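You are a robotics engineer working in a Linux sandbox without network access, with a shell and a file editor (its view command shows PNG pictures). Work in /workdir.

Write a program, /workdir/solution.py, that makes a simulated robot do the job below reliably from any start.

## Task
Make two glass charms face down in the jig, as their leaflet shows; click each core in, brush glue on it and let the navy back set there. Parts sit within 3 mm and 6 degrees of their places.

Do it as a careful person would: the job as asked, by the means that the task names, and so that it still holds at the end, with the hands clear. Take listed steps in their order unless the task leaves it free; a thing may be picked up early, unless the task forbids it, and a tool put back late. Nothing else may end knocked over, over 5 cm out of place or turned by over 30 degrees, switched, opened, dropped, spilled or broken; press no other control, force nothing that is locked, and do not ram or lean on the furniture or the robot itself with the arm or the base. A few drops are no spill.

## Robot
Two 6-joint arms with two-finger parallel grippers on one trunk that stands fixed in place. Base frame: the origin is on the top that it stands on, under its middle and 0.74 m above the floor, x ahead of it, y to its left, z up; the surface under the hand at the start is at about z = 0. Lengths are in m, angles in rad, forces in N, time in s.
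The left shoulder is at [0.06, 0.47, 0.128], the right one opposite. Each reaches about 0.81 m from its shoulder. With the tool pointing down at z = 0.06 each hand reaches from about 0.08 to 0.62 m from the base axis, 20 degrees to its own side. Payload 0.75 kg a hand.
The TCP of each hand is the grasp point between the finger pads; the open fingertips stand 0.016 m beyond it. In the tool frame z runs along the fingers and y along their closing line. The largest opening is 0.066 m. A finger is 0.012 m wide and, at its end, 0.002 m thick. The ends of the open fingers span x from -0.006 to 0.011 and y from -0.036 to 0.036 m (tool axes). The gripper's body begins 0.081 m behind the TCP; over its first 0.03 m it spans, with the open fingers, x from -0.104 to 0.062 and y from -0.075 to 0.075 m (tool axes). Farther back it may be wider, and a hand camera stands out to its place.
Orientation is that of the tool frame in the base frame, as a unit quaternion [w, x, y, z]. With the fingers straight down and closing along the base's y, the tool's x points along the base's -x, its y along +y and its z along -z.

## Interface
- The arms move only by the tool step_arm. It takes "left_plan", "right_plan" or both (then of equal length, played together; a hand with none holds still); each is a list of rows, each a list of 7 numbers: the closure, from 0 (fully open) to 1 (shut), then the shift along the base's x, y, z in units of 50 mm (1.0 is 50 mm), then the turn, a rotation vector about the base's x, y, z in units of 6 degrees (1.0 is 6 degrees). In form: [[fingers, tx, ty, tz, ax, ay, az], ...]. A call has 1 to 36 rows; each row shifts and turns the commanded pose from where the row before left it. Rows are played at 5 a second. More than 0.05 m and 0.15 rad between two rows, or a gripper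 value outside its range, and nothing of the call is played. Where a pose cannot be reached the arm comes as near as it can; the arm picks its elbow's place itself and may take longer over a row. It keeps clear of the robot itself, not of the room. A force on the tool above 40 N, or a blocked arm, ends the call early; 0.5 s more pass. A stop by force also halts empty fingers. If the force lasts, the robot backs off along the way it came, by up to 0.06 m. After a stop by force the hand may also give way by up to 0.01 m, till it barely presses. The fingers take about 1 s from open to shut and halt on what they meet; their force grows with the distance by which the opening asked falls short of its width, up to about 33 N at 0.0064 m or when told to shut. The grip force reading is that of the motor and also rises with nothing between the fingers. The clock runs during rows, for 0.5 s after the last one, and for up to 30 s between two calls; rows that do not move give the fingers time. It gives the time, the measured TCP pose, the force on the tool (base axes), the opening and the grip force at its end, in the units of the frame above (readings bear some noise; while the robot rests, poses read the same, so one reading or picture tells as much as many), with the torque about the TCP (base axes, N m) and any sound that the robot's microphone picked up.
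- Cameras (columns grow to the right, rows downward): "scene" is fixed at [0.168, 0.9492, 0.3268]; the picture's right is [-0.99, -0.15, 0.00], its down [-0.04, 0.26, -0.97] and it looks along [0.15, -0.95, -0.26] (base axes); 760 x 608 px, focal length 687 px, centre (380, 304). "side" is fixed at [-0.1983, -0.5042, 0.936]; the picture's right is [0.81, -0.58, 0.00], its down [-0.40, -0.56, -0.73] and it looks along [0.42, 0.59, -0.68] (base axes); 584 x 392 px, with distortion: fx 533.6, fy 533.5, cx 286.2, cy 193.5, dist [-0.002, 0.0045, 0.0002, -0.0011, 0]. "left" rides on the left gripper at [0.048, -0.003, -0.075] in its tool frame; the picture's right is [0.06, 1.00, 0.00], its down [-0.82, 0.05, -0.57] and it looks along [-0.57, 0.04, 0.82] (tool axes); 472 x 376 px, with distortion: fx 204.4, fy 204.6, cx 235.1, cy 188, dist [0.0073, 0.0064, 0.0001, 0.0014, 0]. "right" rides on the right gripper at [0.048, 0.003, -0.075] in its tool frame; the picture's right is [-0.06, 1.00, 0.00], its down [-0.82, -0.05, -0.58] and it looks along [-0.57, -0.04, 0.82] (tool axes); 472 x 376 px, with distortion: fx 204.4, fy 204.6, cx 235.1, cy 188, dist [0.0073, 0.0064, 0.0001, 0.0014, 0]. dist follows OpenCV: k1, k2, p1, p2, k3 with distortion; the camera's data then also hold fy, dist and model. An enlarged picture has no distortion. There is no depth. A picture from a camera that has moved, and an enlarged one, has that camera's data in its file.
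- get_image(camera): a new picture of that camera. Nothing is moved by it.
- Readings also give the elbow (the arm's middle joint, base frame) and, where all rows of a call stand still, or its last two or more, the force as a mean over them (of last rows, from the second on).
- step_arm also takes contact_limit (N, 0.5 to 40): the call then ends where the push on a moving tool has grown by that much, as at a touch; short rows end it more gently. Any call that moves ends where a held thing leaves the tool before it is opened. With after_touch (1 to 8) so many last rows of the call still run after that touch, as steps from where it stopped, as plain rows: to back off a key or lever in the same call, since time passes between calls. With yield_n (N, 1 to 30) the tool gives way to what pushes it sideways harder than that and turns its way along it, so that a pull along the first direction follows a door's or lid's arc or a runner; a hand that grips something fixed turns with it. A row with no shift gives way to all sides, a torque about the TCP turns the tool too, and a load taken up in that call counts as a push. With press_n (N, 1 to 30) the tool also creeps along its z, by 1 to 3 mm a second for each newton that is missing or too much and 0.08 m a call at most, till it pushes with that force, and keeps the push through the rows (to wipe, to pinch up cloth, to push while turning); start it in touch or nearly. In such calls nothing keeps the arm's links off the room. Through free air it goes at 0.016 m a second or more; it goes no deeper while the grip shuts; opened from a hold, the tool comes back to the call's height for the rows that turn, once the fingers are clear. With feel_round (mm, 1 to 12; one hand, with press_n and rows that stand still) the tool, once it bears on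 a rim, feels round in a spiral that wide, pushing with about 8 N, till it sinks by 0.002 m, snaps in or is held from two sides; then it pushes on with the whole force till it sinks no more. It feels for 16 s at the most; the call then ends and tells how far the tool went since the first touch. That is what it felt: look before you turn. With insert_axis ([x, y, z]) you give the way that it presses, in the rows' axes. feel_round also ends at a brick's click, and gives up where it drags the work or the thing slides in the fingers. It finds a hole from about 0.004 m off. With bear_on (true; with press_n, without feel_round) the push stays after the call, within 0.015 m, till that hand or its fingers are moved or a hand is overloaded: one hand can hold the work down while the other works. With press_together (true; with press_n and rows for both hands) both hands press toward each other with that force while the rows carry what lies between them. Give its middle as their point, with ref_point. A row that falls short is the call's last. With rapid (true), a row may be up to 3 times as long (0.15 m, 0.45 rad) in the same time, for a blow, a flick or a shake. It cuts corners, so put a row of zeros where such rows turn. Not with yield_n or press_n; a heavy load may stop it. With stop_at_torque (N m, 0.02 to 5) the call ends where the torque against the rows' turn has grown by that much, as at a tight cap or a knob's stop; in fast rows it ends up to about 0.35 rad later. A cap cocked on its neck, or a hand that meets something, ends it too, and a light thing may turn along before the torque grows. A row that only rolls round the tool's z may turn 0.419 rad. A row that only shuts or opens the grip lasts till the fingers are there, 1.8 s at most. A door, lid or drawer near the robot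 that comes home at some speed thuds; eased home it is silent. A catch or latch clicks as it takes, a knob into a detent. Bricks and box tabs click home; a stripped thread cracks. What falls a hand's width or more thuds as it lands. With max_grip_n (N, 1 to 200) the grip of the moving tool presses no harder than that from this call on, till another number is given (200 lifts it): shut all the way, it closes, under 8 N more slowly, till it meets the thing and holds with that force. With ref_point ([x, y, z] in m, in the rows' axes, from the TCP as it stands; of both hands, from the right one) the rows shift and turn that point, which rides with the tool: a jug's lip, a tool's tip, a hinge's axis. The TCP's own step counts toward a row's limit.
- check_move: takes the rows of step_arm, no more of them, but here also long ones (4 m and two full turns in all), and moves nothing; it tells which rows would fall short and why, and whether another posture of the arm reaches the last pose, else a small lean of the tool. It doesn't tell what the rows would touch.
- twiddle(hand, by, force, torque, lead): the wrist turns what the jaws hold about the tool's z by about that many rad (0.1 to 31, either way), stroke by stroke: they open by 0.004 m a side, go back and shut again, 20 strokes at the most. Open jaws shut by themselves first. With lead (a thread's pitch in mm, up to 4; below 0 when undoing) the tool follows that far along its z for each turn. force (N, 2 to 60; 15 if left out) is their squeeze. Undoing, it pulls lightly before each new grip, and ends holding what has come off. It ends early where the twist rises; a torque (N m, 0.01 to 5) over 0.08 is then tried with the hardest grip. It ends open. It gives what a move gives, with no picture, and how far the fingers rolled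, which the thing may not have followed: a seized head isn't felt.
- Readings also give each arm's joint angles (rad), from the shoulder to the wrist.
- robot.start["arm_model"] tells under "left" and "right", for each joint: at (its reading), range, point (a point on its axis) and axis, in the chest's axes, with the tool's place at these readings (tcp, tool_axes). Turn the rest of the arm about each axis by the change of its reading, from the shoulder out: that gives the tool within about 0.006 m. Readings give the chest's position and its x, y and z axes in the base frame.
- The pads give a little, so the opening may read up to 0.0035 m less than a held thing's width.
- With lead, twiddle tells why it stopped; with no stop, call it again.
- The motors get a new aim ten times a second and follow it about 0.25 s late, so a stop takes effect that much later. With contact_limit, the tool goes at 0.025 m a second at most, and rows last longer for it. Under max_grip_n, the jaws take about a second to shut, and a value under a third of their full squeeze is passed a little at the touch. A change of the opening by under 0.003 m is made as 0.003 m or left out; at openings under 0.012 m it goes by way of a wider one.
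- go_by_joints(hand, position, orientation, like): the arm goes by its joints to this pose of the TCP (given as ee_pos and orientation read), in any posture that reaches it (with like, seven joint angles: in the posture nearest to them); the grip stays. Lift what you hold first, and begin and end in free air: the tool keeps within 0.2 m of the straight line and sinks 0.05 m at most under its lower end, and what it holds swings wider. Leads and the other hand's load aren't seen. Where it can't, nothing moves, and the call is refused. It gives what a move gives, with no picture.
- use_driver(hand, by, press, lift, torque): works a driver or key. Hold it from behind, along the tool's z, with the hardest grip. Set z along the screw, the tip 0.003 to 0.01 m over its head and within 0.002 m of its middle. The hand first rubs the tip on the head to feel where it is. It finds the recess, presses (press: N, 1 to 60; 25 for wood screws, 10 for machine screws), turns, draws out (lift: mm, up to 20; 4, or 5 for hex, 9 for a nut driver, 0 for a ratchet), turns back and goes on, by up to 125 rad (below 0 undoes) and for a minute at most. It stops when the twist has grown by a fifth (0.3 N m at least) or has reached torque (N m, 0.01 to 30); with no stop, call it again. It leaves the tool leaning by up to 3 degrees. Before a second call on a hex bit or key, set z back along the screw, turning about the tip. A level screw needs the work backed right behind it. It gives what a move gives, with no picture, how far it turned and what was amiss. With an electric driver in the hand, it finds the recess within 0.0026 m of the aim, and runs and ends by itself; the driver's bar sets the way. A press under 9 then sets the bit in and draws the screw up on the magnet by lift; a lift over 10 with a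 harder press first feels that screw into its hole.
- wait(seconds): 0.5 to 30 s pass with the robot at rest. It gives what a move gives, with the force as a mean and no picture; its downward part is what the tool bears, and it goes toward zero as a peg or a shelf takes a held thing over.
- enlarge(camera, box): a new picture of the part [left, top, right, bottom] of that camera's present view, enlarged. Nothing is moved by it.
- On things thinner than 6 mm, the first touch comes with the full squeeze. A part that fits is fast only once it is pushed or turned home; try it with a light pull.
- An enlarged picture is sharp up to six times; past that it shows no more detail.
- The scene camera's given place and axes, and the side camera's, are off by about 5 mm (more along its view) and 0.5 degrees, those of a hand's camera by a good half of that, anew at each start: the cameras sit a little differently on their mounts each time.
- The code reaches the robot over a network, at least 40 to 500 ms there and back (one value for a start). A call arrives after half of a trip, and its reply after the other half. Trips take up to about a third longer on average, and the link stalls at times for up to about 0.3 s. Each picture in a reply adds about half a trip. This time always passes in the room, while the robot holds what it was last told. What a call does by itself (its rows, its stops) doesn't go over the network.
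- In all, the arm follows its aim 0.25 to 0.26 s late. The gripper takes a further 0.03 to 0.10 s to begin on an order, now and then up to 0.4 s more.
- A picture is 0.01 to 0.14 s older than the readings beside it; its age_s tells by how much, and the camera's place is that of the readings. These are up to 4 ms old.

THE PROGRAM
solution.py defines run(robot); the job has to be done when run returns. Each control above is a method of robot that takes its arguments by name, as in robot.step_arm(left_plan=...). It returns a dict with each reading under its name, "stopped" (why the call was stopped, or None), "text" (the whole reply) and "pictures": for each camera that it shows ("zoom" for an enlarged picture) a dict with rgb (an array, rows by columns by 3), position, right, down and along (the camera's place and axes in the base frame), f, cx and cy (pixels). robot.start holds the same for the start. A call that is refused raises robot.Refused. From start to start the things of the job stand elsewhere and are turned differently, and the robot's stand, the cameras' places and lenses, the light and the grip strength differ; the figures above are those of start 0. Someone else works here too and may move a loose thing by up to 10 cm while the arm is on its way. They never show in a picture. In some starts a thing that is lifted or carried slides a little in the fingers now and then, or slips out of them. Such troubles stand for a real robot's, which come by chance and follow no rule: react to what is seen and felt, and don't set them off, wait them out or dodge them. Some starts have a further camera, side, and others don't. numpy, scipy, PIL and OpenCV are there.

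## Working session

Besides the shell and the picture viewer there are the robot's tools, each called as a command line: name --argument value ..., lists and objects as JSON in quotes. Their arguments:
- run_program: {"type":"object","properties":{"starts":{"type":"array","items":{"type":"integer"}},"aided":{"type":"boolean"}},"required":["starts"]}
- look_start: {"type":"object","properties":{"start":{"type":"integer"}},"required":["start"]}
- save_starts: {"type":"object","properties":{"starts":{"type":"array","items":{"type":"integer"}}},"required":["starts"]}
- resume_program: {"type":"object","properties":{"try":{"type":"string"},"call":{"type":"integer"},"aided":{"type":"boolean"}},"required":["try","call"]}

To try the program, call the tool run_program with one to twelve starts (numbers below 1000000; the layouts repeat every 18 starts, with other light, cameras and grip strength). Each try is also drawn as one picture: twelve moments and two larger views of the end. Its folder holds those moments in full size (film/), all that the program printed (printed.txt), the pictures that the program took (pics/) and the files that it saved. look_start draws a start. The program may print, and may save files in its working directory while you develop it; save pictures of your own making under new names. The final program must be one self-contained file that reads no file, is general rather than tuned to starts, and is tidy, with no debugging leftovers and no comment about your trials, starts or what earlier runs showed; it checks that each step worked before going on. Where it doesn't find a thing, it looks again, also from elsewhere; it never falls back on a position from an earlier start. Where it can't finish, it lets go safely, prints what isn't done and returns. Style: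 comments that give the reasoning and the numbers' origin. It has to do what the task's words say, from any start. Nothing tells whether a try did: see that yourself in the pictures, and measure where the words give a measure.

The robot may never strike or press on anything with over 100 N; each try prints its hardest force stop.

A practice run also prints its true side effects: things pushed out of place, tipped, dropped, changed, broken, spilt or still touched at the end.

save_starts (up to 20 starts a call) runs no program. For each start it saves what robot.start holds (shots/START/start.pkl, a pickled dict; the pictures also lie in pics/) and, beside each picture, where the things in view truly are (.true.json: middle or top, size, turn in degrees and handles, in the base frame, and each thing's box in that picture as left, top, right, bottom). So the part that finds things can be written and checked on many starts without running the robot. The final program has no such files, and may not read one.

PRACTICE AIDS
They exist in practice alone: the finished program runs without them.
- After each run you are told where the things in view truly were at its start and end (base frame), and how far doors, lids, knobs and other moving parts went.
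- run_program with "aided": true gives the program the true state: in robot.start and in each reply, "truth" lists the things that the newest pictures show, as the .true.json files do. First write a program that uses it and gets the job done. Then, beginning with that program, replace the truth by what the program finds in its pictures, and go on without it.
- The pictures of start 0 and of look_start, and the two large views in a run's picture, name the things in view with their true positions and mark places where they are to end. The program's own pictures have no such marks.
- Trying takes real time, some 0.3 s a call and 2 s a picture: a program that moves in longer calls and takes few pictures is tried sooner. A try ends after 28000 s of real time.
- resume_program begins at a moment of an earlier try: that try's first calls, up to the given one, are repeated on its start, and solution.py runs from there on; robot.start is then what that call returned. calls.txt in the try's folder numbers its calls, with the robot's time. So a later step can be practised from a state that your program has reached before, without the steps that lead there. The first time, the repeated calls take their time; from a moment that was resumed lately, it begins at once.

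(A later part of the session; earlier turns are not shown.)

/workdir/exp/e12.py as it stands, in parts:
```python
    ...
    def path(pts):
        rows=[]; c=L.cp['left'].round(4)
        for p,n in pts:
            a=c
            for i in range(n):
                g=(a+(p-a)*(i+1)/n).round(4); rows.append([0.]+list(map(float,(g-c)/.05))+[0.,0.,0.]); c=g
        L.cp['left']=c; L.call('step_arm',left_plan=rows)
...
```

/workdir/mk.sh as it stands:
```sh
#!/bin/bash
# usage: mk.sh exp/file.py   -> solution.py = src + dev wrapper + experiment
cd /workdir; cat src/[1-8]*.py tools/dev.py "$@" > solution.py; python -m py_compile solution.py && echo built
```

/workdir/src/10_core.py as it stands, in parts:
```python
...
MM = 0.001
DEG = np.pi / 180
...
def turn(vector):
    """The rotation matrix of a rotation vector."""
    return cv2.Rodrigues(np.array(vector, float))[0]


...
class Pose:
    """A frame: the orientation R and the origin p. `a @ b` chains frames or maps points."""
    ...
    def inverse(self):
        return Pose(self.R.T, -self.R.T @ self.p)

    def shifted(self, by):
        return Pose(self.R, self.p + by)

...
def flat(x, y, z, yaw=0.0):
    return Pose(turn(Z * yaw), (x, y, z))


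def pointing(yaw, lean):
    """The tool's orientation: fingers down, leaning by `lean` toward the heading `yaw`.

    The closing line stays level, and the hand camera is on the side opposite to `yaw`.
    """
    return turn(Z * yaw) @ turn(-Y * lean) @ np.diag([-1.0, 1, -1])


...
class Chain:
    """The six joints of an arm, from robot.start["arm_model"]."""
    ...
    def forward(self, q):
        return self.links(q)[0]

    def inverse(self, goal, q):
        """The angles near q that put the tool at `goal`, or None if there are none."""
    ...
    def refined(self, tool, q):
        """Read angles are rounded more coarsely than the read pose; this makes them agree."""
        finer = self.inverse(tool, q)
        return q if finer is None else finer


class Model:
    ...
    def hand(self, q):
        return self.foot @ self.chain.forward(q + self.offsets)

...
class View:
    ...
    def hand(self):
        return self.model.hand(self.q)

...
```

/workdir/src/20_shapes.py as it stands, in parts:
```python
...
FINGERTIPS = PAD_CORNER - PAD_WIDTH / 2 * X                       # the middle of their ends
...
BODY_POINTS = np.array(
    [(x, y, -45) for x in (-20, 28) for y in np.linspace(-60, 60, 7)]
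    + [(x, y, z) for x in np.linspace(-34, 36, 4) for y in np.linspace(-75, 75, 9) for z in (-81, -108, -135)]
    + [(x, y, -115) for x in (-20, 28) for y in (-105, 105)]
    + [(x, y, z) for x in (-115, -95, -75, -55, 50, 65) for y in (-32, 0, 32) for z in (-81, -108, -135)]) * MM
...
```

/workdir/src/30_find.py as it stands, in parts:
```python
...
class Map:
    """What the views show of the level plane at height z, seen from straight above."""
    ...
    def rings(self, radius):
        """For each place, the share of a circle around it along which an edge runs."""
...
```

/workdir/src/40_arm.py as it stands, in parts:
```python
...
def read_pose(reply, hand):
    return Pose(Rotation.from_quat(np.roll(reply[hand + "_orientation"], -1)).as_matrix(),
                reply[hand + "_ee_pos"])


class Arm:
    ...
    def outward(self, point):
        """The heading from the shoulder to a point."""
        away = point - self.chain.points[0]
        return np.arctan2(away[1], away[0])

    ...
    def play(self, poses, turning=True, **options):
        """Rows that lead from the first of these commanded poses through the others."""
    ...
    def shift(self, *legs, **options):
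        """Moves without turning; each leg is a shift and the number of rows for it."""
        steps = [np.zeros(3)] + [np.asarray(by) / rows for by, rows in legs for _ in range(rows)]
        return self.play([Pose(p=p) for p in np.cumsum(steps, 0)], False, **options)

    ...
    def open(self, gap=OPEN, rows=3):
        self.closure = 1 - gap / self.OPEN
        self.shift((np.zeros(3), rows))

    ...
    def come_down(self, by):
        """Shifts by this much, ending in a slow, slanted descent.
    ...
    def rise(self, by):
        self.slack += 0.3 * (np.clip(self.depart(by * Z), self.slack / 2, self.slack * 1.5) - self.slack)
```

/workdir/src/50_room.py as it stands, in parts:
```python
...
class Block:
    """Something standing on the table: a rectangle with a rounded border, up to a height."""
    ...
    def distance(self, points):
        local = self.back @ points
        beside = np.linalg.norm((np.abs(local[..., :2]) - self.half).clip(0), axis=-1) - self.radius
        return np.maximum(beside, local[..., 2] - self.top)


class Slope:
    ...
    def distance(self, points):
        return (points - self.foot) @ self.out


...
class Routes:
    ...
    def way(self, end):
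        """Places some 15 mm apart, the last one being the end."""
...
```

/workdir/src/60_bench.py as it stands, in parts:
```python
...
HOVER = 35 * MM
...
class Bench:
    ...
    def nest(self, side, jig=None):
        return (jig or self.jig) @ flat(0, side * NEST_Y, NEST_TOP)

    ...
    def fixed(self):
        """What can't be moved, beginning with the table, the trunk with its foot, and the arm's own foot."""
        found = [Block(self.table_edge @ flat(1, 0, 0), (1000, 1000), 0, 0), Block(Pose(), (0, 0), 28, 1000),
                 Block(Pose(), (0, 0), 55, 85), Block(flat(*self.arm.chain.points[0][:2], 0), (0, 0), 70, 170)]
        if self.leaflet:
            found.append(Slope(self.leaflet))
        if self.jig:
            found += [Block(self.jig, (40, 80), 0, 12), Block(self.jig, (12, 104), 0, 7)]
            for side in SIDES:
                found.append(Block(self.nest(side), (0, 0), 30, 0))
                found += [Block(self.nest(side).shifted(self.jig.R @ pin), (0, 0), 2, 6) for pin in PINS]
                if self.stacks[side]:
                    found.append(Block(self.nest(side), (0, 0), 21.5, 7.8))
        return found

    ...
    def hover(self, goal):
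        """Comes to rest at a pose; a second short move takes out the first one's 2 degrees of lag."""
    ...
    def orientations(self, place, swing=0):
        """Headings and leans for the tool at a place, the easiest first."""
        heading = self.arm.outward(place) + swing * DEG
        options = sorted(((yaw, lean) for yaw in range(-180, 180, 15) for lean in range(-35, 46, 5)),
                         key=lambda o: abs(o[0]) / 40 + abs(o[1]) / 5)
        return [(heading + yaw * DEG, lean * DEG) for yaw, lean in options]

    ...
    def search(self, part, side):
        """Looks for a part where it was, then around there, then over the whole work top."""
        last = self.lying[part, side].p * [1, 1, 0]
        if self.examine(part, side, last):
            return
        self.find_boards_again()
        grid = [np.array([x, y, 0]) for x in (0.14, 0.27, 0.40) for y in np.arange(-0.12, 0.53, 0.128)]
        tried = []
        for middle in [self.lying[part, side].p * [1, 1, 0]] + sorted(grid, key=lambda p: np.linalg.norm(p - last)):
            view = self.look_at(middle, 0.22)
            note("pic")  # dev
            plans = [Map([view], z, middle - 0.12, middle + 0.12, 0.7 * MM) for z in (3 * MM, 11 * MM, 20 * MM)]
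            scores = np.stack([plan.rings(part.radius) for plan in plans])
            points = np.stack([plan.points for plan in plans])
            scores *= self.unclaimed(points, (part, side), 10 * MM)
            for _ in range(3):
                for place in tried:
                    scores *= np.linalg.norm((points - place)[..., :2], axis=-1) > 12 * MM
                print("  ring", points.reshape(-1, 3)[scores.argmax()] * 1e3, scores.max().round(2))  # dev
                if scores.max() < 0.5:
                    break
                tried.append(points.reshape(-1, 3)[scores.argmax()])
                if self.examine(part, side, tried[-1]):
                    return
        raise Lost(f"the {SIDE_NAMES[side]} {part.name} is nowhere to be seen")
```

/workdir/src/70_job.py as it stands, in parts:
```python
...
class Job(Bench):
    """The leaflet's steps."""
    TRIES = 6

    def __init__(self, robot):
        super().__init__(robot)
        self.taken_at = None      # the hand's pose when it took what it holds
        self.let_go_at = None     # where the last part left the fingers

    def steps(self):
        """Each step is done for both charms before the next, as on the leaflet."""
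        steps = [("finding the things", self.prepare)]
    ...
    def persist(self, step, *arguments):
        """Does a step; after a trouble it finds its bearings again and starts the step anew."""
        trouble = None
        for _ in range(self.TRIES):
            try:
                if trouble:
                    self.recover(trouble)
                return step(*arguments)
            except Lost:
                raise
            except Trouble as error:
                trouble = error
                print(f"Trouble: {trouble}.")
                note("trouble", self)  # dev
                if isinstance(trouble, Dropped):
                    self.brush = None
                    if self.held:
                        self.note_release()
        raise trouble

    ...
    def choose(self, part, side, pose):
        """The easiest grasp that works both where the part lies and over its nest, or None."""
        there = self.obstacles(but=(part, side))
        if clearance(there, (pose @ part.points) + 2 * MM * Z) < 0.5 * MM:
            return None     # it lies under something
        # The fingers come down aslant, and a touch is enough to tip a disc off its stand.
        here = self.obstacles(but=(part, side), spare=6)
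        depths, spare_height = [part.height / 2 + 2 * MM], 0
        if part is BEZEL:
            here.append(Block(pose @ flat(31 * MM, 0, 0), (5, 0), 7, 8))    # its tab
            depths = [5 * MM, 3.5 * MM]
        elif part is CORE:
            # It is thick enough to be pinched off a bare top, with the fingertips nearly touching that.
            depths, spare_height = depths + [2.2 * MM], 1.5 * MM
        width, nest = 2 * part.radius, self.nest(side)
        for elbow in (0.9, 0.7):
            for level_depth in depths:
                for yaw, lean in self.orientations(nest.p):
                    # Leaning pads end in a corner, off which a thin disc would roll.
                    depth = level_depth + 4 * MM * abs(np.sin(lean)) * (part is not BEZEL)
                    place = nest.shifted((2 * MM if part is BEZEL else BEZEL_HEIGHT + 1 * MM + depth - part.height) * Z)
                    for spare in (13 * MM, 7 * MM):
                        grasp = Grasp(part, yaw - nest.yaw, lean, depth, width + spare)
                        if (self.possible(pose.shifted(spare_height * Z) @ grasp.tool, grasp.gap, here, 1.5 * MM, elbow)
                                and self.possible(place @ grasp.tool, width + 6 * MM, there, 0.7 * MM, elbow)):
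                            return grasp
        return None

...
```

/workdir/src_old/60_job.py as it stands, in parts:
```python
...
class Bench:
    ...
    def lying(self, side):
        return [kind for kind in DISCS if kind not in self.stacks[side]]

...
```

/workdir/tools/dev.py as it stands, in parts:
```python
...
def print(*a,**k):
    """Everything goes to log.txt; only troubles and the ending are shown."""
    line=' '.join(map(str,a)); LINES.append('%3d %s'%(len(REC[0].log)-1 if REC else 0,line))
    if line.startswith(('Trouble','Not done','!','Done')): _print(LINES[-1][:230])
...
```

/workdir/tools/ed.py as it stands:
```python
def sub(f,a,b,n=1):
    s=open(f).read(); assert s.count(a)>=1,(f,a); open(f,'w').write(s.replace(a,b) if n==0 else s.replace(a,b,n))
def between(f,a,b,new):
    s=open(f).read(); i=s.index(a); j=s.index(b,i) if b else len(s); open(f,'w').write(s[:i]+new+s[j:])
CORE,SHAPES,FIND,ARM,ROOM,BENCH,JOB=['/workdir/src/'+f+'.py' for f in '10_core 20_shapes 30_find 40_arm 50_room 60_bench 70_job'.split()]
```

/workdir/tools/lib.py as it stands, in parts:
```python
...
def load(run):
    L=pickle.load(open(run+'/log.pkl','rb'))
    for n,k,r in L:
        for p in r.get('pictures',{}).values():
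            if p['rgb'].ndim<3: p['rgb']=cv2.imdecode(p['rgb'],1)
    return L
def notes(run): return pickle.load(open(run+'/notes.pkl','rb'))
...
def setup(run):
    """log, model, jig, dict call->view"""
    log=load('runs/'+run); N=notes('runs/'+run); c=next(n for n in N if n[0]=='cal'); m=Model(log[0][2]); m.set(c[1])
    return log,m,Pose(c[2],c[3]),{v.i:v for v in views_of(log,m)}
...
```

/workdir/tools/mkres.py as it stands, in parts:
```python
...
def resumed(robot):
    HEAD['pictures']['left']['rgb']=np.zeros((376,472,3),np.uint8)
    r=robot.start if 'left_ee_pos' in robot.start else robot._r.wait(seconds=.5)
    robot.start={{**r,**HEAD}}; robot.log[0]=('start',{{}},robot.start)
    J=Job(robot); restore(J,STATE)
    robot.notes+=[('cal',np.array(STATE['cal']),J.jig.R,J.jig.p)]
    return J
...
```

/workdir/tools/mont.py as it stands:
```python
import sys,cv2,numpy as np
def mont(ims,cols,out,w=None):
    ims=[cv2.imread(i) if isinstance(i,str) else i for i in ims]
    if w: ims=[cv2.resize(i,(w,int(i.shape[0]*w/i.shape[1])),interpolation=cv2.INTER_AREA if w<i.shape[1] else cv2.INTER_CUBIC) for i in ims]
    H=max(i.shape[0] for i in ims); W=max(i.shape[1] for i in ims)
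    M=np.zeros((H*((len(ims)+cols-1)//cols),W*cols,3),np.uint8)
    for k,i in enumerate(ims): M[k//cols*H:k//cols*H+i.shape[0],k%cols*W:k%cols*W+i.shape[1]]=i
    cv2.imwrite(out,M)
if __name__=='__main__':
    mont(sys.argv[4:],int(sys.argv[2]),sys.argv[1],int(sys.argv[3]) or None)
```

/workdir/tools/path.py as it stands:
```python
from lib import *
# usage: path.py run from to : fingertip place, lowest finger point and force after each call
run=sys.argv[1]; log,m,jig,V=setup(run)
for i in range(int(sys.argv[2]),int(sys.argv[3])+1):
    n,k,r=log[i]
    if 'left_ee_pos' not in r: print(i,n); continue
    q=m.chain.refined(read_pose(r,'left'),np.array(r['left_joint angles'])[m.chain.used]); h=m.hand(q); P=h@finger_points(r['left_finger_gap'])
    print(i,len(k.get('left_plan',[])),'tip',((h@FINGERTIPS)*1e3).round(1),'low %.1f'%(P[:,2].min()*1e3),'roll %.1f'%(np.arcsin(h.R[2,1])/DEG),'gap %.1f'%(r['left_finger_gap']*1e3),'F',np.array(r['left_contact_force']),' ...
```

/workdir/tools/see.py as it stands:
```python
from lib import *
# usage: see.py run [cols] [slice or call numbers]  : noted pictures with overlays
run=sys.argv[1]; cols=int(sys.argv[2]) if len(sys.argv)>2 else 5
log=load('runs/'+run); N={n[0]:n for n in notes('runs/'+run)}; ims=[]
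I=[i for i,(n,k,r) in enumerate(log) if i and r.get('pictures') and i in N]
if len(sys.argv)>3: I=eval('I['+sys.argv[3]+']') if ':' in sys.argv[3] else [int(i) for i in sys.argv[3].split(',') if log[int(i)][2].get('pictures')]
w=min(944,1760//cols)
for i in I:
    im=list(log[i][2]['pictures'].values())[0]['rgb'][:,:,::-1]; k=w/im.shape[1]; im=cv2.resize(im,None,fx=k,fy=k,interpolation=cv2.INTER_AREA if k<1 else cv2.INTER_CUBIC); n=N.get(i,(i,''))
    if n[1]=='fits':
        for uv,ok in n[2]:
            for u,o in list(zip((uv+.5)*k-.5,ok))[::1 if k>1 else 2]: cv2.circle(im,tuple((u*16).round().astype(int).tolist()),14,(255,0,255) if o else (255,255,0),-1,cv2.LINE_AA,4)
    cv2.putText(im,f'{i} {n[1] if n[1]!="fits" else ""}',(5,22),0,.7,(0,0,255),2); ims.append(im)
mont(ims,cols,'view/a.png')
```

```bash
cd /workdir && cat > tools/rolls.py <<'E'
from lib import *
rows=[]
for run in sys.argv[1:]:
    log,m,jig,V=setup(run); N=notes('runs/'+run); out=[]
    lines=open('runs/'+run+'/log.txt').read().split('\n')
    H=lambda c:(lambda r:m.hand(m.chain.refined(read_pose(r,'left'),np.array(r['left_joint angles'])[m.chain.used])))(log[c][2])
    y=lambda P:np.arctan2(-P.R[0,1],P.R[1,1])/DEG
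    W=lambda a:(a+180)%360-180
    for j,l in enumerate(lines):
        w=l.split()
        if len(w)>3 and w[1] in('glass','picture','core','back') and w[2] in('1','-1') and lines[j+1].split()[1]=='pick' and lines[j+2].split()[1]=='held':
            i=int(w[0]); key={'glass':'glass','picture':'picture','core':'inked','back':'navy'}[w[1]]; side=int(w[2])
            def near(i,p):
                T=[t for t in log[i][2].get('truth',[]) if t['name'].startswith(key)]
                return min(T,key=lambda t:np.linalg.norm(np.array(t['centre'])-p)) if T else None
            t0=near(i,V[i].hand@FINGERTIPS-.035*Z); pk=int(lines[j+1].split()[0]); h=int(lines[j+2].split()[0]); t1=near(h,V[h].hand@FINGERTIPS)
            if not(t0 and t1): continue
            miss=next(n for n in N if n[0]==pk and n[1]=='pick')[2]; hd=next(n for n in N if n[0]==h and n[1]=='held')
            a,b=H(pk),H(pk+1); lev=turn(Z*y(a)*DEG)
            rows.append((W(t1['yaw']-y(V[h].hand)-t0['yaw']+y(a)),run[-7:],w[1][:3],side,round(-np.arcsin(a.R[2,0])/DEG),'roll%.1f'%(np.arcsin(a.R[2,1])/DEG),'miss',miss@lev*1e3,'moved',(b@FINGERTIPS-a@FINGERTIPS)@lev*1e3,'%.1f'%W(y(b)-y(a)),'gap %.1f'%(log[pk+1][2]['left_finger_gap']*1e3),'held',hd[2]*1e3,'t %.1f'%(log[pk+1][2]['time']-log[pk][2]['time'])))
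rows.sort(key=lambda r:-abs(r[0]))
for r in rows[:16]+rows[-12:]: print('%+.0f'%r[0],*r[1:])
print(len(rows))
E
python tools/rolls.py 052_start4 052_start6 052_start7 052_start16 047_start1 047_start10 047_start11 047_start12; python tools/path.py 052_start16 165 181 | cut -c1-90
```

```text
-8 start10 bac -1 20 roll0.1 miss [-0.06 -0.64  0.7 ] moved [ 0.26 -1.3  -0.5 ] 0.2 gap 37.5 held [-2.66 -0.27  1.92] t 2.6
-7 start10 bac 1 1 roll0.7 miss [0.43 0.23 0.08] moved [-0.23  0.05 -2.  ] 0.3 gap 37.2 held [-0.71 -0.06  1.59] t 2.0
+6 start12 pic -1 21 roll-0.6 miss [ 0.1  -0.61  0.45] moved [-0.82 -0.12 -1.57] 0.1 gap 37.4 held [-0.28 -0.12  1.07] t 1.9
-6 _start7 pic 1 1 roll0.3 miss [ 0.3  -0.02  0.06] moved [ 0.59 -0.16 -0.63] 0.0 gap 37.2 held [-0.36  0.03  0.03] t 1.9
-4 start16 pic 1 1 roll0.7 miss [-0.69 -0.12 -0.28] moved [-0.37 -0.3  -0.5 ] -0.0 gap 37.2 held [-1.14 -0.54  0.44] t 2.0
-4 _start4 cor -1 20 roll-0.2 miss [-0.22  0.48  0.14] moved [-0.8  -0.4  -2.61] 0.2 gap 37.4 held [0.43 0.08 0.38] t 2.6
-4 _start1 gla 1 0 roll1.0 miss [ 0.11 -0.19  0.31] moved [ 0.35  0.17 -0.5 ] 0.2 gap 37.2 held [0.27 0.14 3.06] t 2.0
-4 _start4 gla -1 11 roll-0.3 miss [-0.    0.56  0.16] moved [-0.21  0.27 -5.  ] 0.0 gap 37.4 held [-0.44 -0.01  0.54] t 2.7
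+3 start16 gla -1 15 roll-0.1 miss [-0.02 -0.86 -0.01] moved [-0.06 -0.63 -1.  ] 0.1 gap 37.2 held [-0.5  -0.06  0.24] t 2.1
-2 start10 pic -1 0 roll-0.2 miss [ 0.59  0.95 -0.28] moved [ 0.3   0.62 -0.17] 0.1 gap 37.1 held [ 0.6  -0.52  0.41] t 2.0
+1 start11 pic 1 -26 roll-3.4 miss [0.29 0.4  0.03] moved [ 0.55  0.01 -0.9 ] 0.0 gap 37.6 held [-0.32  0.37 -0.07] t 1.7
-1 _start6 bac 1 1 roll0.3 miss [0.   0.59 0.34] moved [ 0.14 -0.12 -1.4 ] 0.1 gap 37.1 held [ 0.2  -0.62 -0.09] t 1.9
-1 _start1 pic 1 -22 roll-6.6 miss [ 0.18 -0.54  0.51] moved [-0.14 -0.84 -0.73] -0.0 gap 37.4 held [-0.45  0.35  0.47] t 2.5
-1 _start4 pic -1 5 roll0.1 miss [0.29 0.64 0.2 ] moved [-0.69 -1.33 -2.49] 0.3 gap 37.2 held [-0.06  0.15  0.83] t 3.0
-1 _start6 pic 1 2 roll0.3 miss [ 0.04  0.41 -0.52] moved [-0.65 -0.5  -1.41] -0.2 gap 37.1 held [-0.07 -0.31  0.52] t 1.9
+1 start12 gla -1 16 roll-0.2 miss [-0.19  0.41  0.64] moved [-0.55 -0.13 -0.9 ] -0.0 gap 37.4 held [ 0.19 -0.01 -0.48] t 2.7
+0 start16 bac 1 1 roll0.6 miss [-0.18 -0.04 -0.16] moved [ 0.49 -0.02 -0.41] 0.1 gap 37.2 held [ 0.36 -0.23 -0.19] t 2.5
+0 _start6 gla -1 5 roll0.1 miss [-0.65 -0.11  0.5 ] moved [-0.22 -0.04 -0.7 ] 0.0 gap 37.1 held [-0.31 -0.24  0.39] t 1.9
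+0 _start1 pic -1 20 roll0.0 miss [-0.26 -0.58 -0.26] moved [ 0.26 -1.23 -0.3 ] 0.0 gap 37.2 held [-0.4   0.2   1.17] t 2.0
-0 _start4 bac 1 1 roll0.3 miss [ 0.09 -0.29  0.33] moved [ 0.06 -0.63 -1.  ] -0.0 gap 37.2 held [-0.17 -0.01 -0.5 ] t 2.6
-0 start10 cor 1 1 roll1.0 miss [-0.07 -0.89  0.02] moved [-0.23 -0.23 -0.39] -0.1 gap 37.0 held [ 0.2  -0.04 -0.57] t 2.0
-0 _start4 gla 1 1 roll0.2 miss [-0.3   0.06  0.09] moved [-0.13  0.05 -0.4 ] 0.0 gap 37.3 held [ 0.5  -0.1   0.77] t 2.7
-0 start10 pic 1 1 roll0.6 miss [-0.96 -0.41  0.03] moved [-0.27 -0.43 -1.3 ] 0.0 gap 37.4 held [ 0.53 -0.14  0.09] t 2.6
-0 _start6 cor 1 1 roll0.5 miss [-0.08 -0.25  0.28] moved [ 0.06  0.09 -0.6 ] 0.0 gap 37.1 held [ 0.66 -0.11 -0.36] t 1.9
-0 start16 cor -1 20 roll0.2 miss [0.02 0.22 0.05] moved [-1.21 -0.25 -4.3 ] -0.1 gap 37.5 held [-0.37 -0.41  0.61] t 2.5
-0 start10 cor -1 26 roll-0.2 miss [ 0.43 -0.53  0.23] moved [ 1.07 -0.34 -0.1 ] -0.0 gap 37.1 held [-0.39 -0.22  0.61] t 2.1
-0 _start1 cor 1 1 roll1.4 miss [ 0.08 -0.07  0.24] moved [-0.08 -0.75 -1.48] 0.1 gap 37.2 held [0.78 0.38 0.02] t 2.0
+0 _start7 bac 1 1 roll0.4 miss [ 0.29  0.19 -0.3 ] moved [-0.37 -0.69 -1.11] -0.1 gap 37.2 held [ 0.24  0.14 -0.64] t 1.9
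63
165 1 tip [207.9 460.9  59.5] low 59.3 roll -0.3 gap 51.0 F [0.8 0.3 2.7] q   
166 20 tip [209.5 464.1  48.6] low 48.5 roll -0.2 gap 51.0 F [-1.  -0.9  7. ] q   
167 20 tip [209.2 464.1  48.3] low 48.2 roll -0.2 gap 51.0 F [-1.9  0.   5.9] q   
168 20 tip [208.9 464.2  48.1] low 48.0 roll -0.2 gap 51.0 F [-2.1 -1.3  6.2] q   
169 20 tip [207.2 467.   48.1] low 47.8 roll -0.5 gap 51.0 F [ 1.8 -1.3  1.7] q   
170 20 tip [209.7 465.9  46.9] low 46.8 roll -0.2 gap 51.0 F [-1.4  1.4  7.1] q   
171 20 tip [208.6 467.   46.8] low 46.6 roll -0.5 gap 51.0 F [0.  0.3 4.1] q   
172 20 tip [206.1 467.4  47. ] low 46.5 roll -0.9 gap 51.0 F [3.7 1.4 0.3] q   
173 20 tip [210.8 465.8  45.6] low 45.5 roll -0.2 gap 51.0 F [-2.   1.   5.6] q   
174 20 tip [207.8 466.8  45.4] low 44.9 roll -0.8 gap 51.0 F [ 4.8  0.2 -1. ] q   
175 20 tip [208.1 467.   45.4] low 45.0 roll -0.7 gap 51.0 F [2.9 1.7 1.7] q   
176 20 tip [206.1 467.1  45.6] low 45.0 roll -1.1 gap 51.0 F [ 5.5  1.1 -0.9] q   
177 20 tip [211.2 465.2  44.9] low 44.8 roll -0.2 gap 51.0 F [-0.9  1.3  7. ] q   
178 20 tip [207.6 466.9  44.7] low 44.2 roll -0.9 gap 51.0 F [ 7.5 -1.7 -3.9] q   
179 20 tip [205.7 467.3  45.9] low 45.3 roll -1.1 gap 51.0 F [ 1.4  1.1 -0.5] q   
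180 20 tip [211.1 465.7  45.6] low 45.5 roll -0.2 gap 51.0 F [-1.2  1.4  6.8] q   
181 20 tip [208.9 467.1  45.4] low 45.1 roll -0.6 gap 51.0 F [5.1 0.8 1.3] q   
```

```bash
cd /workdir && python tools/path.py 052_start16 164 168 q | cut -c1-150; python - <<'E'
import sys; sys.path.insert(0,'tools')
from lib import *
log=load('runs/052_start16'); print(log[167][2]['text'][:900]); c=Chain(log[0][2],'left'); print(c.low,c.high)
print(log[0][2]['truth'][2])
E
python tools/path.py 052_start16 190 194 q | cut -c1-150; cat exp/rest.py tools/mkres.py
```

```text
164 enlarge
165 1 tip [207.9 460.9  59.5] low 59.3 roll -0.3 gap 51.0 F [0.8 0.3 2.7] q [ 0.07 -0.59  2.63 -0.    1.1  -0.72]  
166 20 tip [209.5 464.1  48.6] low 48.5 roll -0.2 gap 51.0 F [-1.  -0.9  7. ] q [ 0.05 -0.56  2.66 -0.    1.04 -0.74]  
167 20 tip [209.2 464.1  48.3] low 48.2 roll -0.2 gap 51.0 F [-1.9  0.   5.9] q [ 0.05 -0.56  2.66 -0.    1.04 -0.74]  
168 20 tip [208.9 464.2  48.1] low 48.0 roll -0.2 gap 51.0 F [-2.1 -1.3  6.2] q [ 0.05 -0.56  2.66 -0.    1.04 -0.74]  
time: 397.8
left_ee_pos: [0.2114, 0.4628, 0.0633]
left_orientation: [0.003, 0.386, 0.922, 0.002]
left_contact_force: [-1.9, 0.0, 5.9]
left_ft_torque: [0.0, 0.28, 0.01]
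left_finger_gap: 0.051
left_gripper_force: 0.1
left_joint angles: [0.051, -0.56, 0.0, 2.656, -0.003, 1.04, -0.742]
left_elbow: [-0.049, 0.4749, 0.414]
left hand out of reach, approached as far as the arm can: row 1 (row 1: the arm would meet the robot's body; short by 0.005 m and 0.0 rad)
right_ee_pos: [0.3956, -0.4699, 0.2046]
right_orientation: [-0.007, 0.0, 1.0, -0.001]
right_contact_force: [-0.2, 0.4, -0.2]
right_ft_torque: [0.03, 0.0, -0.04]
right_finger_gap: 0.0661
right_gripper_force: 0.0
right_joint angles: [0.002, -0.066, 0.0, 1.726, -0.002, 1.496, 0.0]
right_elbow: [0.1001, -0.4699, 0.4311]
left joints allow a turn about the tool's z of: [0.0, -1.396]
chest position: [-0.0001, 0.0001, 0.128]
chest axes: [[1.0, 0.
[-3.05 -1.82  0.03 -3.05 -1.83 -3.05] [3.05 1.22 3.11 3.05 2.2  3.05]
{'name': 'picture disc', 'centre': [0.272, 0.373, 0.019], 'size': [0.038, 0.038, 0.001], 'yaw': -102.0, 'tilt': 0, 'foot_top_z': [0.018, 0.019]}
190 20 tip [208.6 456.4  54.5] low 54.2 roll 0.4 gap 66.1 F [1.8 0.4 4.8] q [ 0.1  -0.58  2.65 -0.01  1.06 -0.15]  
191 enlarge
192 1 tip [207.7 456.   53.4] low 53.2 roll 0.4 gap 50.7 F [1.2 0.5 3.5] q [ 0.11 -0.58  2.65 -0.01  1.06 -0.15]  
193 20 tip [208.7 457.6  26.8] low 26.6 roll 0.3 gap 50.7 F [-0.9  0.2  6.4] q [ 0.09 -0.5   2.71 -0.01  0.92 -0.16]  
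194 20 tip [207.5 457.2  20.2] low 20.0 roll 0.3 gap 50.7 F [-1.  -1.9  7.2] q [ 0.1  -0.49  2.73 -0.01  0.88 -0.16]  
def experiment(robot):
    J=resumed(robot); steps=J.steps()[1:]
    first=next(i for i,s in enumerate(steps) if s[0]==FIRST); J.steps=lambda:steps[first:first+COUNT]
    if J.arm.hand.p[2]<.06: J.arm.rise(HOVER)
    J.carry_out()
# usage: mkres.py run call exp.py : solution.py that resumes with the knowledge of the last state note at or before that call
from lib import *
run=sys.argv[1]; call=int(sys.argv[2]); log=load('runs/'+run); N=notes('runs/'+run); st=log[0][2]
SS=[n[1] for n in N if n[0]=='state']; print('states at',[s['call'] for s in SS])
S=[s for s in SS if s['call']<=call][-1]
pic={k:(np.asarray(v).tolist() if k!='rgb' else None) for k,v in st['pictures']['left'].items()}
head={'arm_model':st['arm_model'],'chest position':st['chest position'],'pictures':{'left':pic}}
txt=f'''
STATE={S!r}
HEAD={head!r}
def resumed(robot):
    HEAD['pictures']['left']['rgb']=np.zeros((376,472,3),np.uint8)
    r=robot.start if 'left_ee_pos' in robot.start else robot._r.wait(seconds=.5)
    robot.start={{**r,**HEAD}}; robot.log[0]=('start',{{}},robot.start)
    J=Job(robot); restore(J,STATE)
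    robot.notes+=[('cal',np.array(STATE['cal']),J.jig.R,J.jig.p)]
    return J
'''
open('exp/_head.py','w').write(txt); os.system('./mk.sh exp/_head.py '+' '.join(sys.argv[3:]))
print('resume at call',S['call'],S['stacks'])
```

```bash
cd /workdir && cat > /tmp/t.py <<'E'
import sys,time,glob; sys.path.insert(0,'tools')
from lib import *
for d in sorted(glob.glob('runs/0[345]*')):
    if not os.path.exists(d+'/notes.pkl'): continue
    L=pickle.load(open(d+'/log.pkl','rb'))
    try: c=Chain(L[0][2],'left')
    except Exception: continue
    foot=Block(flat(*c.points[0][:2],0),(0,0),70,170); best=(9,); hits=[]
    for i,(n,k,r) in enumerate(L):
        if 'left_ee_pos' not in r: continue
        P=read_pose(r,'left'); dd=foot.distance(P@BODY_POINTS); txt=[l for l in r['text'].split('\n') if 'out of reach' in l]
        if txt: hits.append((i,round(dd.min()*1e3),(BODY_POINTS[dd.argmin()]*1e3).round().tolist(),txt[0][64:120]))
        elif dd.min()<best[0]: best=(dd.min(),i,BODY_POINTS[dd.argmin()]*1e3,(P@BODY_POINTS[dd.argmin()])*1e3)
    if hits or best[0]<.025: print(d[5:],round(best[0]*1e3),best[1:],len(hits),hits[:2],hits[-1:])
E
python /tmp/t.py | cut -c1-420
```

```text
031_start16 11 (123, array([  65.,  -32., -108.]), array([137.13, 446.32, 177.51])) 0 [] []
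031_start2 22 (50, array([ -20., -105., -115.]), array([127.71, 407.56, 136.08])) 0 [] []
031_start6 132 (74, array([ 28.,  60., -45.]), array([258.04, 430.61, 298.75])) 17 [(64, 415, [-20.0, 105.0, -115.0], ' (row 16: the arm is stretched; short by 0.005 m and 0.0'), (66, 406, [28.0, -105.0, -115.0], ' (row 30: the arm is stretched; short by 0.003 m and 0.0')] [(191, 403, [28.0, 105.0, -115.0], ' (row 12: the arm is stretched; short by 0.002 m and 0.0')]
032_start1 136 (6, array([-20.,  60., -45.]), array([210.36, 358.02, 305.9 ])) 1 [(79, 402, [28.0, 105.0, -115.0], ' (row 19: the arm is stretched; short by 0.002 m and 0.0')] [(79, 402, [28.0, 105.0, -115.0], ' (row 19: the arm is stretched; short by 0.002 m and 0.0')]
032_start17 16 (108, array([  65.,  -32., -108.]), array([137.71, 433.33, 178.2 ])) 0 [] []
032_start6 134 (6, array([ 28.,  60., -45.]), array([160.99, 360.86, 303.6 ])) 1 [(80, 429, [28.0, -105.0, -115.0], '(row 8: the arm is stretched; short by 0.02 m and 0.0 ra')] [(80, 429, [28.0, -105.0, -115.0], '(row 8: the arm is stretched; short by 0.02 m and 0.0 ra')]
032_start7 20 (269, array([  65.,    0., -108.]), array([147.92, 450.87, 190.44])) 3 [(171, 386, [28.0, -105.0, -115.0], ' (row 21: the arm is stretched; short by 0.002 m and 0.0'), (203, 382, [28.0, -105.0, -115.0], ' (row 20: the arm is stretched; short by 0.002 m and 0.1')] [(207, 410, [65.0, -32.0, -135.0], ' (row 15: the arm is stretched; short by 0.003 m and 0.1')]
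047_start10 16 (190, array([  65.,    0., -135.]), array([144.73, 453.59, 173.84])) 0 [] []
047_start7 20 (143, array([ 65.,   0., -81.]), array([147.42, 450.55, 154.47])) 0 [] []
052_start16 10 (161, array([ 36., -75., -81.]), array([128.54, 429.91, 174.6 ])) 17 [(163, 10, [36.0, -75.0, -81.0], "(row 5: the arm would meet the robot's body; short by 0."), (166, 10, [36.0, -75.0, -108.0], "(row 3: the arm would meet the robot's body; short by 0.")] [(181, 9, [36.0, -75.0, -81.0], "(row 3: the arm would meet the robot's body; short by 0.")]
052_start7 10 (141, array([  65.,    0., -108.]), array([138.49, 453.05, 177.68])) 0 [] []
```

```bash
cd /workdir && python tools/see.py 052_start16 3 449,464,478,482,484,486 && python - <<'E'
import sys; sys.path.insert(0,'tools')
from lib import *
log=load('runs/052_start16'); print([t for t in log[484][2]['truth'] if 'navy' in t['name']])
E
python tools/path.py 052_start16 455 460
```

```text
[{'name': 'navy card back', 'centre': [0.284, 0.201, 0.028], 'size': [0.038, 0.038, 0.001], 'yaw': -91.0, 'tilt': 0, 'foot_top_z': [0.028, 0.029]}, {'name': 'navy card back', 'centre': [0.374, 0.021, 0.007], 'size': [0.038, 0.038, 0.001], 'yaw': -83.0, 'tilt': 20, 'foot_top_z': [0.0, 0.014]}]
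455 20 tip [397.6 -19.5  16.1] low 14.6 roll 0.1 gap 51.0 F [ 4.1 -5.4  4.3] q   
456 1 tip [397.  -19.7  15.1] low 13.5 roll 0.2 gap 37.2 F [ 2.6 -6.5  4.9] q   
457 8 tip [397.6 -20.5  50.2] low 48.6 roll 0.2 gap 37.2 F [  6.8 -11.7  -2.4] q   
458 6 tip [335.9  60.   80.1] low 78.5 roll 0.0 gap 15.4 F [ 1.5 -2.8  1.2] q  stopped in row 5 (left hand): the held thing left the tool; the commanded pose is now the measured one 
459 1 tip [336.6  60.7  80.3] low 78.7 roll 0.3 gap 23.0 F [ 3.9 -5.6  3.5] q   
460 2 tip [337.1  61.1  80.3] low 78.5 roll 0.4 gap 66.1 F [ 0.6 -0.4 -0.4] q   
```

View /workdir/view/a.png

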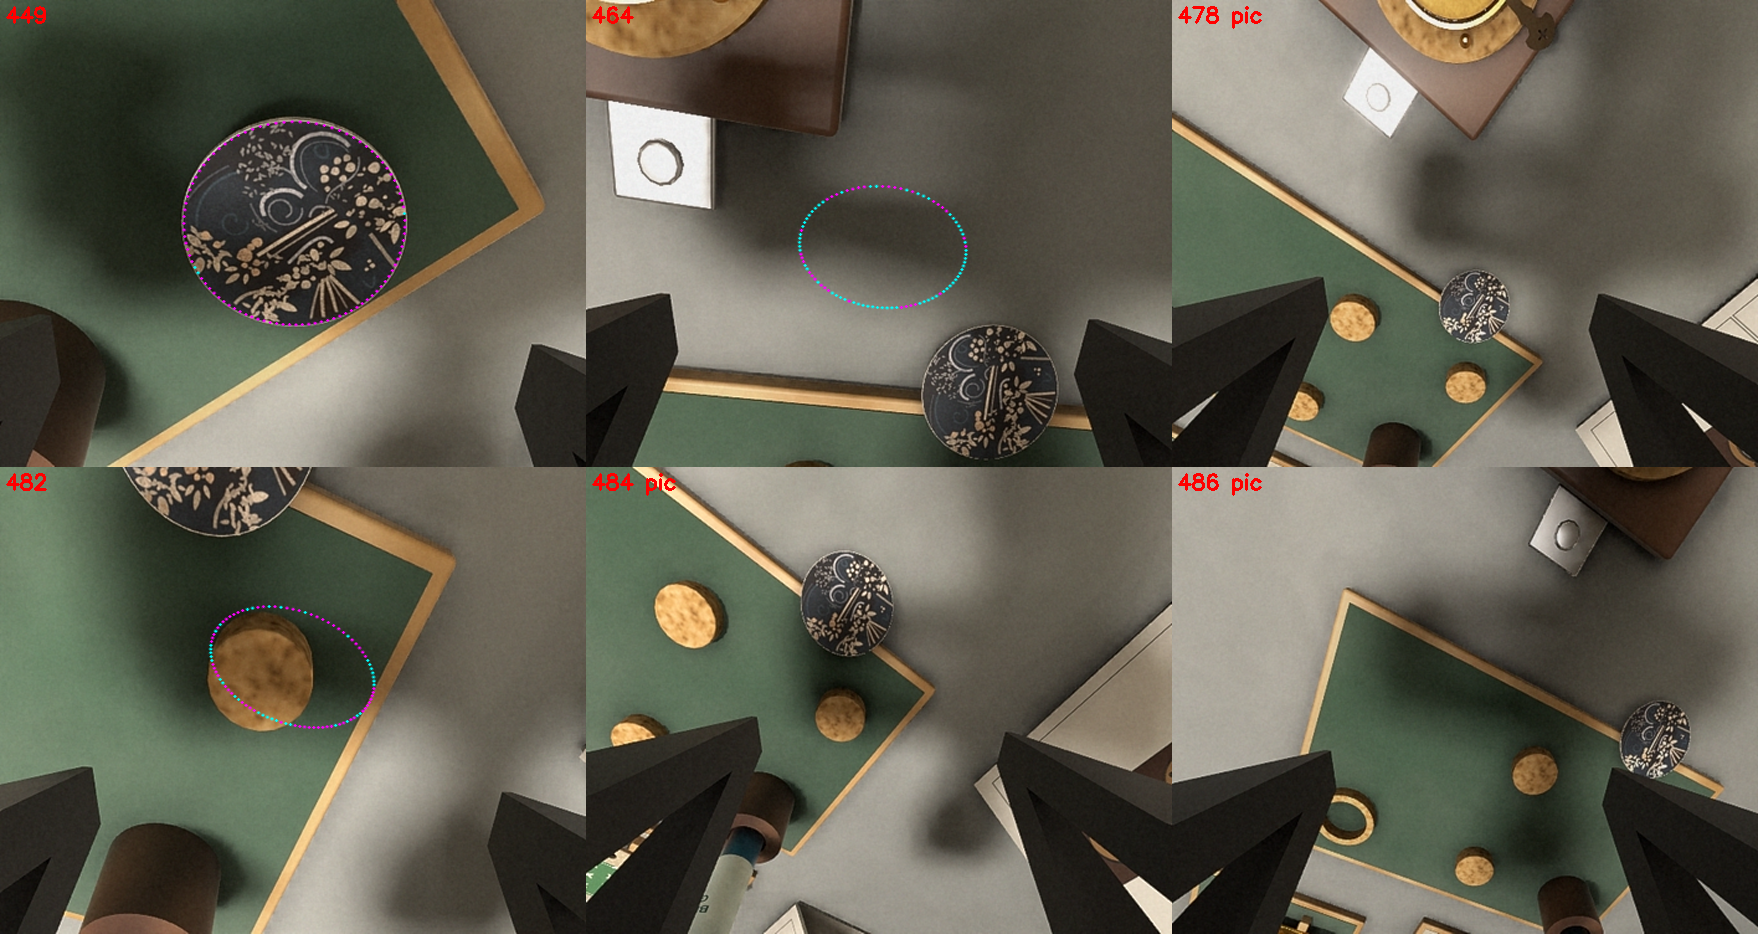

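```bash
cd /workdir && cat > /tmp/e.py <<'E'
from ed import *
between(FIND,"    def rings(self, radius):","def jig_drawing",'''    def rings(self, radius):
        """For each place, the share of a disc's outline around it along which an edge runs."""
        slopes = np.gradient(self.tones * np.float32([0.6, 1, 1]), self.step / MM, axis=(0, 1))
        # Squared as complex numbers, slopes that rise and fall across the same line are alike.
        edges = ((slopes[0] + 1j * slopes[1]) ** 2).sum(-1)
        edges *= cv2.erode(self.seen.astype(np.uint8), np.ones((3, 3))) / (np.abs(edges) + 0.03 ** 2)
        half = int((1.1 * radius + 2 * MM) / self.step)
        line = np.arange(-half, half + 1) * self.step
        best = 0
        # A disc that leans looks squashed or drawn out; that hides a little doubt, so it scores less.
        for squash, angle in [(1, 0), *product((0.78, 0.89, 1.08), np.arange(0, 180, 22.5) * DEG)]:
            around = (line[:, None] + 1j * line) * np.exp(-1j * angle)
            ring = np.exp(-0.5 * ((np.hypot(around.real / squash, around.imag) - radius) / (0.7 * MM)) ** 2)
            across = np.arctan2(around.imag, around.real / squash ** 2) + angle
            kernel = ring * np.exp(2j * across) / ring.sum()
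            score = sum(cv2.filter2D(part(edges).astype(np.float32), -1, part(kernel).astype(np.float32),
                                     borderType=cv2.BORDER_CONSTANT) for part in (np.real, np.imag))
            best = np.maximum(best, score - 0.3 * abs(1 - squash))
        return best


''')
E
PYTHONPATH=tools python /tmp/e.py; cat > tools/t38.py <<'E'
from lib import *
import time
# ring scores at the true loose parts and elsewhere, in the search pictures of runs
for run in sys.argv[1:]:
    log,m,jig,V=setup(run); N=notes('runs/'+run); L=open('runs/'+run+'/log.txt').read().split('\n')
    calls=sorted({int(l.split()[0]) for l in L if l.split()[1:2]==['ring']}&{n[0] for n in N if n[1:2]==('pic',)})
    for i in calls[:9]:
        v=V[i]; c=v.camera; ray=c.R@np.r_[((v.size-1)/2-v.centre)/v.f,1]; middle=c.p-ray*c.p[2]/ray[2]; t=time.time()
        plans=[Map([v],z,middle-.12,middle+.12,.7*MM) for z in (3*MM,11*MM,20*MM)]
        S=np.stack([p.rings(.019) for p in plans]); P=np.stack([p.points for p in plans]); out=[]
        T=log[i][2].get('truth',[])
        for _ in range(4):
            p=P.reshape(-1,3)[S.argmax()]; tt=min(T,key=lambda t:np.linalg.norm((np.array(t['centre'])-p)[:2])); d=np.linalg.norm((np.array(tt['centre'])-p)[:2])
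            out.append('%.2f %s'%(S.max(),'%s t%d d%d'%(tt['name'][:5],tt['tilt'],d*1e3) if d<.014 else '(%d,%d,%d)'%tuple(p*1e3))); S*=np.linalg.norm((P-p)[...,:2],axis=-1)>.022
        print(run[4:],i,' | '.join(out),round(time.time()-t,1))
E
python tools/t38.py 052_start16 047_start1 047_start11 047_start10
```

```text
Traceback (most recent call last):
  File "/workdir/tools/t38.py", line 6, in <module>
    calls=sorted({int(l.split()[0]) for l in L if l.split()[1:2]==['ring']}&{n[0] for n in N if n[1:2]==('pic',)})
                                                                                                ^^^^^^^^^^^^^^^^
ValueError: The truth value of an array with more than one element is ambiguous. Use a.any() or a.all()
```

```bash
cd /workdir && sed -i "s/if n\[1:2\]==('pic',)/if isinstance(n[1],str) and n[1]=='pic'/" tools/t38.py && python tools/t38.py 052_start16 047_start1 047_start11 047_start10
```

```text
start16 478 0.56 (407,-22,3) | 0.45 navy  t20 d4 | 0.43 (324,-30,3) | 0.38 brush t1 d12 1.2
start16 484 0.56 (396,-20,3) | 0.52 navy  t20 d2 | 0.45 (490,-27,20) | 0.45 (326,-25,3) 1.2
start16 486 0.57 (249,-96,11) | 0.54 brush t1 d10 | 0.49 (330,-20,3) | 0.49 (333,-97,3) 1.1
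start16 492 0.33 (314,101,20) | 0.25 (401,121,20) | 0.21 (306,137,3) | 0.21 (408,14,20) 1.1
start16 494 0.85 inked t0 d4 | 0.70 pictu t0 d1 | 0.36 (256,158,20) | 0.29 navy  t20 d2 1.2
start16 500 0.53 (399,-105,20) | 0.50 brush t1 d5 | 0.46 (324,-94,3) | 0.44 (442,-249,20) 1.1
start16 502 0.87 (249,-99,3) | 0.48 (265,-182,20) | 0.47 (325,-100,11) | 0.44 (333,-204,20) 1.1
start16 508 0.84 (243,-90,20) | 0.72 (259,-105,3) | 0.29 (217,-50,20) | 0.27 (111,-11,20) 1.1
start16 510 0.26 (202,192,20) | 0.24 (181,96,11) | 0.20 (216,153,20) | 0.18 (221,6,20) 1.1
start1 188 0.96 inked t0 d0 | 0.85 pictu t23 d1 | 0.76 navy  t0 d2 | 0.51 sampl t0 d11 1.1
start10 56 0.92 brass t0 d5 | 0.31 (260,114,20) | 0.29 (231,-3,3) | 0.27 (219,14,20) 1.1
start10 149 0.82 pictu t0 d10 | 0.78 (275,114,3) | 0.56 navy  t0 d12 | 0.40 (302,158,3) 1.2
start10 151 0.91 (278,198,3) | 0.83 (278,111,3) | 0.28 (252,156,3) | 0.27 (305,154,3) 1.1
start10 157 0.94 brass t0 d10 | 0.25 (525,56,20) | 0.24 (437,19,20) | 0.24 (476,194,11) 1.2
```

```bash
cd /workdir && cat > /tmp/e.py <<'E'
from ed import *
sub(BENCH,'''        tried = []
        for middle in [self.lying[part, side].p * [1, 1, 0]] + sorted(grid, key=lambda p: np.linalg.norm(p - last)):
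''','''        grid.sort(key=lambda middle: np.linalg.norm(middle - last))
        # A plain disc scores over 0.8 and a printed one about 0.5; faint rings come last but for those nearby.
        looks = [(self.lying[part, side].p * [1, 1, 0], 0.35), *((m, 0.5) for m in grid), *((m, 0.35) for m in grid)]
        tried = []
        for middle, faintest in looks:
''')
sub(BENCH,"            for _ in range(3):\n                for place in tried:","            for _ in range(4):\n                for place in tried:")
sub(BENCH,"scores.max() < 0.5:","scores.max() < faintest:")
sub(BENCH,'''Block(Pose(), (0, 0), 28, 1000),
                 Block(Pose(), (0, 0), 55, 85), Block(flat(*self.arm.chain.points[0][:2], 0), (0, 0), 70, 170)]''','''Block(Pose(), (0, 0), 32, 1000),
                 Block(Pose(), (0, 0), 59, 85), Block(flat(*self.arm.chain.points[0][:2], 0), (0, 0), 76, 170)]''')
sub(JOB,'''        self.let_go_at = None     # where the last part left the fingers
''','''        self.let_go_at = None     # where the last part left the fingers
        self.swing = 0            # how far the preferred heading of the hand is turned (degrees)
''')
sub(JOB,'''        for _ in range(self.TRIES):
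            try:
''','''        # Each further attempt prefers another heading, so that it doesn't fail in the same way.
        for self.swing in (0, 0, 35, -35, 0, 60):
            try:
''')
sub(JOB,'''    TRIES = 6
''','')
sub(JOB,"for yaw, lean in self.orientations(nest.p):","for yaw, lean in self.orientations(nest.p, self.swing):")
E
PYTHONPATH=tools python /tmp/e.py; cat > exp/creep.py <<'E'
def experiment(robot):
    J=resumed(robot); arm=J.arm
    if arm.hand.p[2]<.06: arm.rise(HOVER)
    for place,lean in (((.39,-.02,.06),20),((.28,.37,.06),0)):
        place=np.array(place); R=pointing(arm.outward(place),lean*DEG); arm.open(51*MM)
        J.hover(Pose(R,place+HOVER*Z-R@FINGERTIPS))
        for k in range(12):
            share=(0,.3,.5)[k%3]
            arm.come_down(place-arm.hand@FINGERTIPS); a=arm.hand; qa=arm.q
            if share:
                start=arm.chain.forward(arm.q); up=np.sign(arm.chain.inverse(start.shifted(MM*Z),arm.q)-arm.q)
                arm.play([start,arm.chain.forward(arm.q+up*arm.slack*share)]); 
            b=arm.hand
            arm.closure=1.0; arm.shift((np.zeros(3),1),max_grip_n=4); c=arm.hand; qc=arm.q
            arm.open(51*MM,1); d=arm.hand
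            if share: arm.play([arm.chain.forward(arm.q+up*arm.slack*share),start])
            print('!',share,(a@FINGERTIPS-place)*1e3,(b@FINGERTIPS-a@FINGERTIPS)*1e3,(c@FINGERTIPS-a@FINGERTIPS)*1e3,(d@FINGERTIPS-a@FINGERTIPS)*1e3,((qc-qa)*1e3).round(1))
        arm.rise(HOVER)
E
python tools/mkres.py 052_start4 120 exp/creep.py
```

```text
built
states at [38, 38, 71, 100, 126, 149, 171, 194, 220, 227, 251, 260, 299, 326, 337, 360, 389, 393]
resume at call 100 {1: 1, -1: 1}
```

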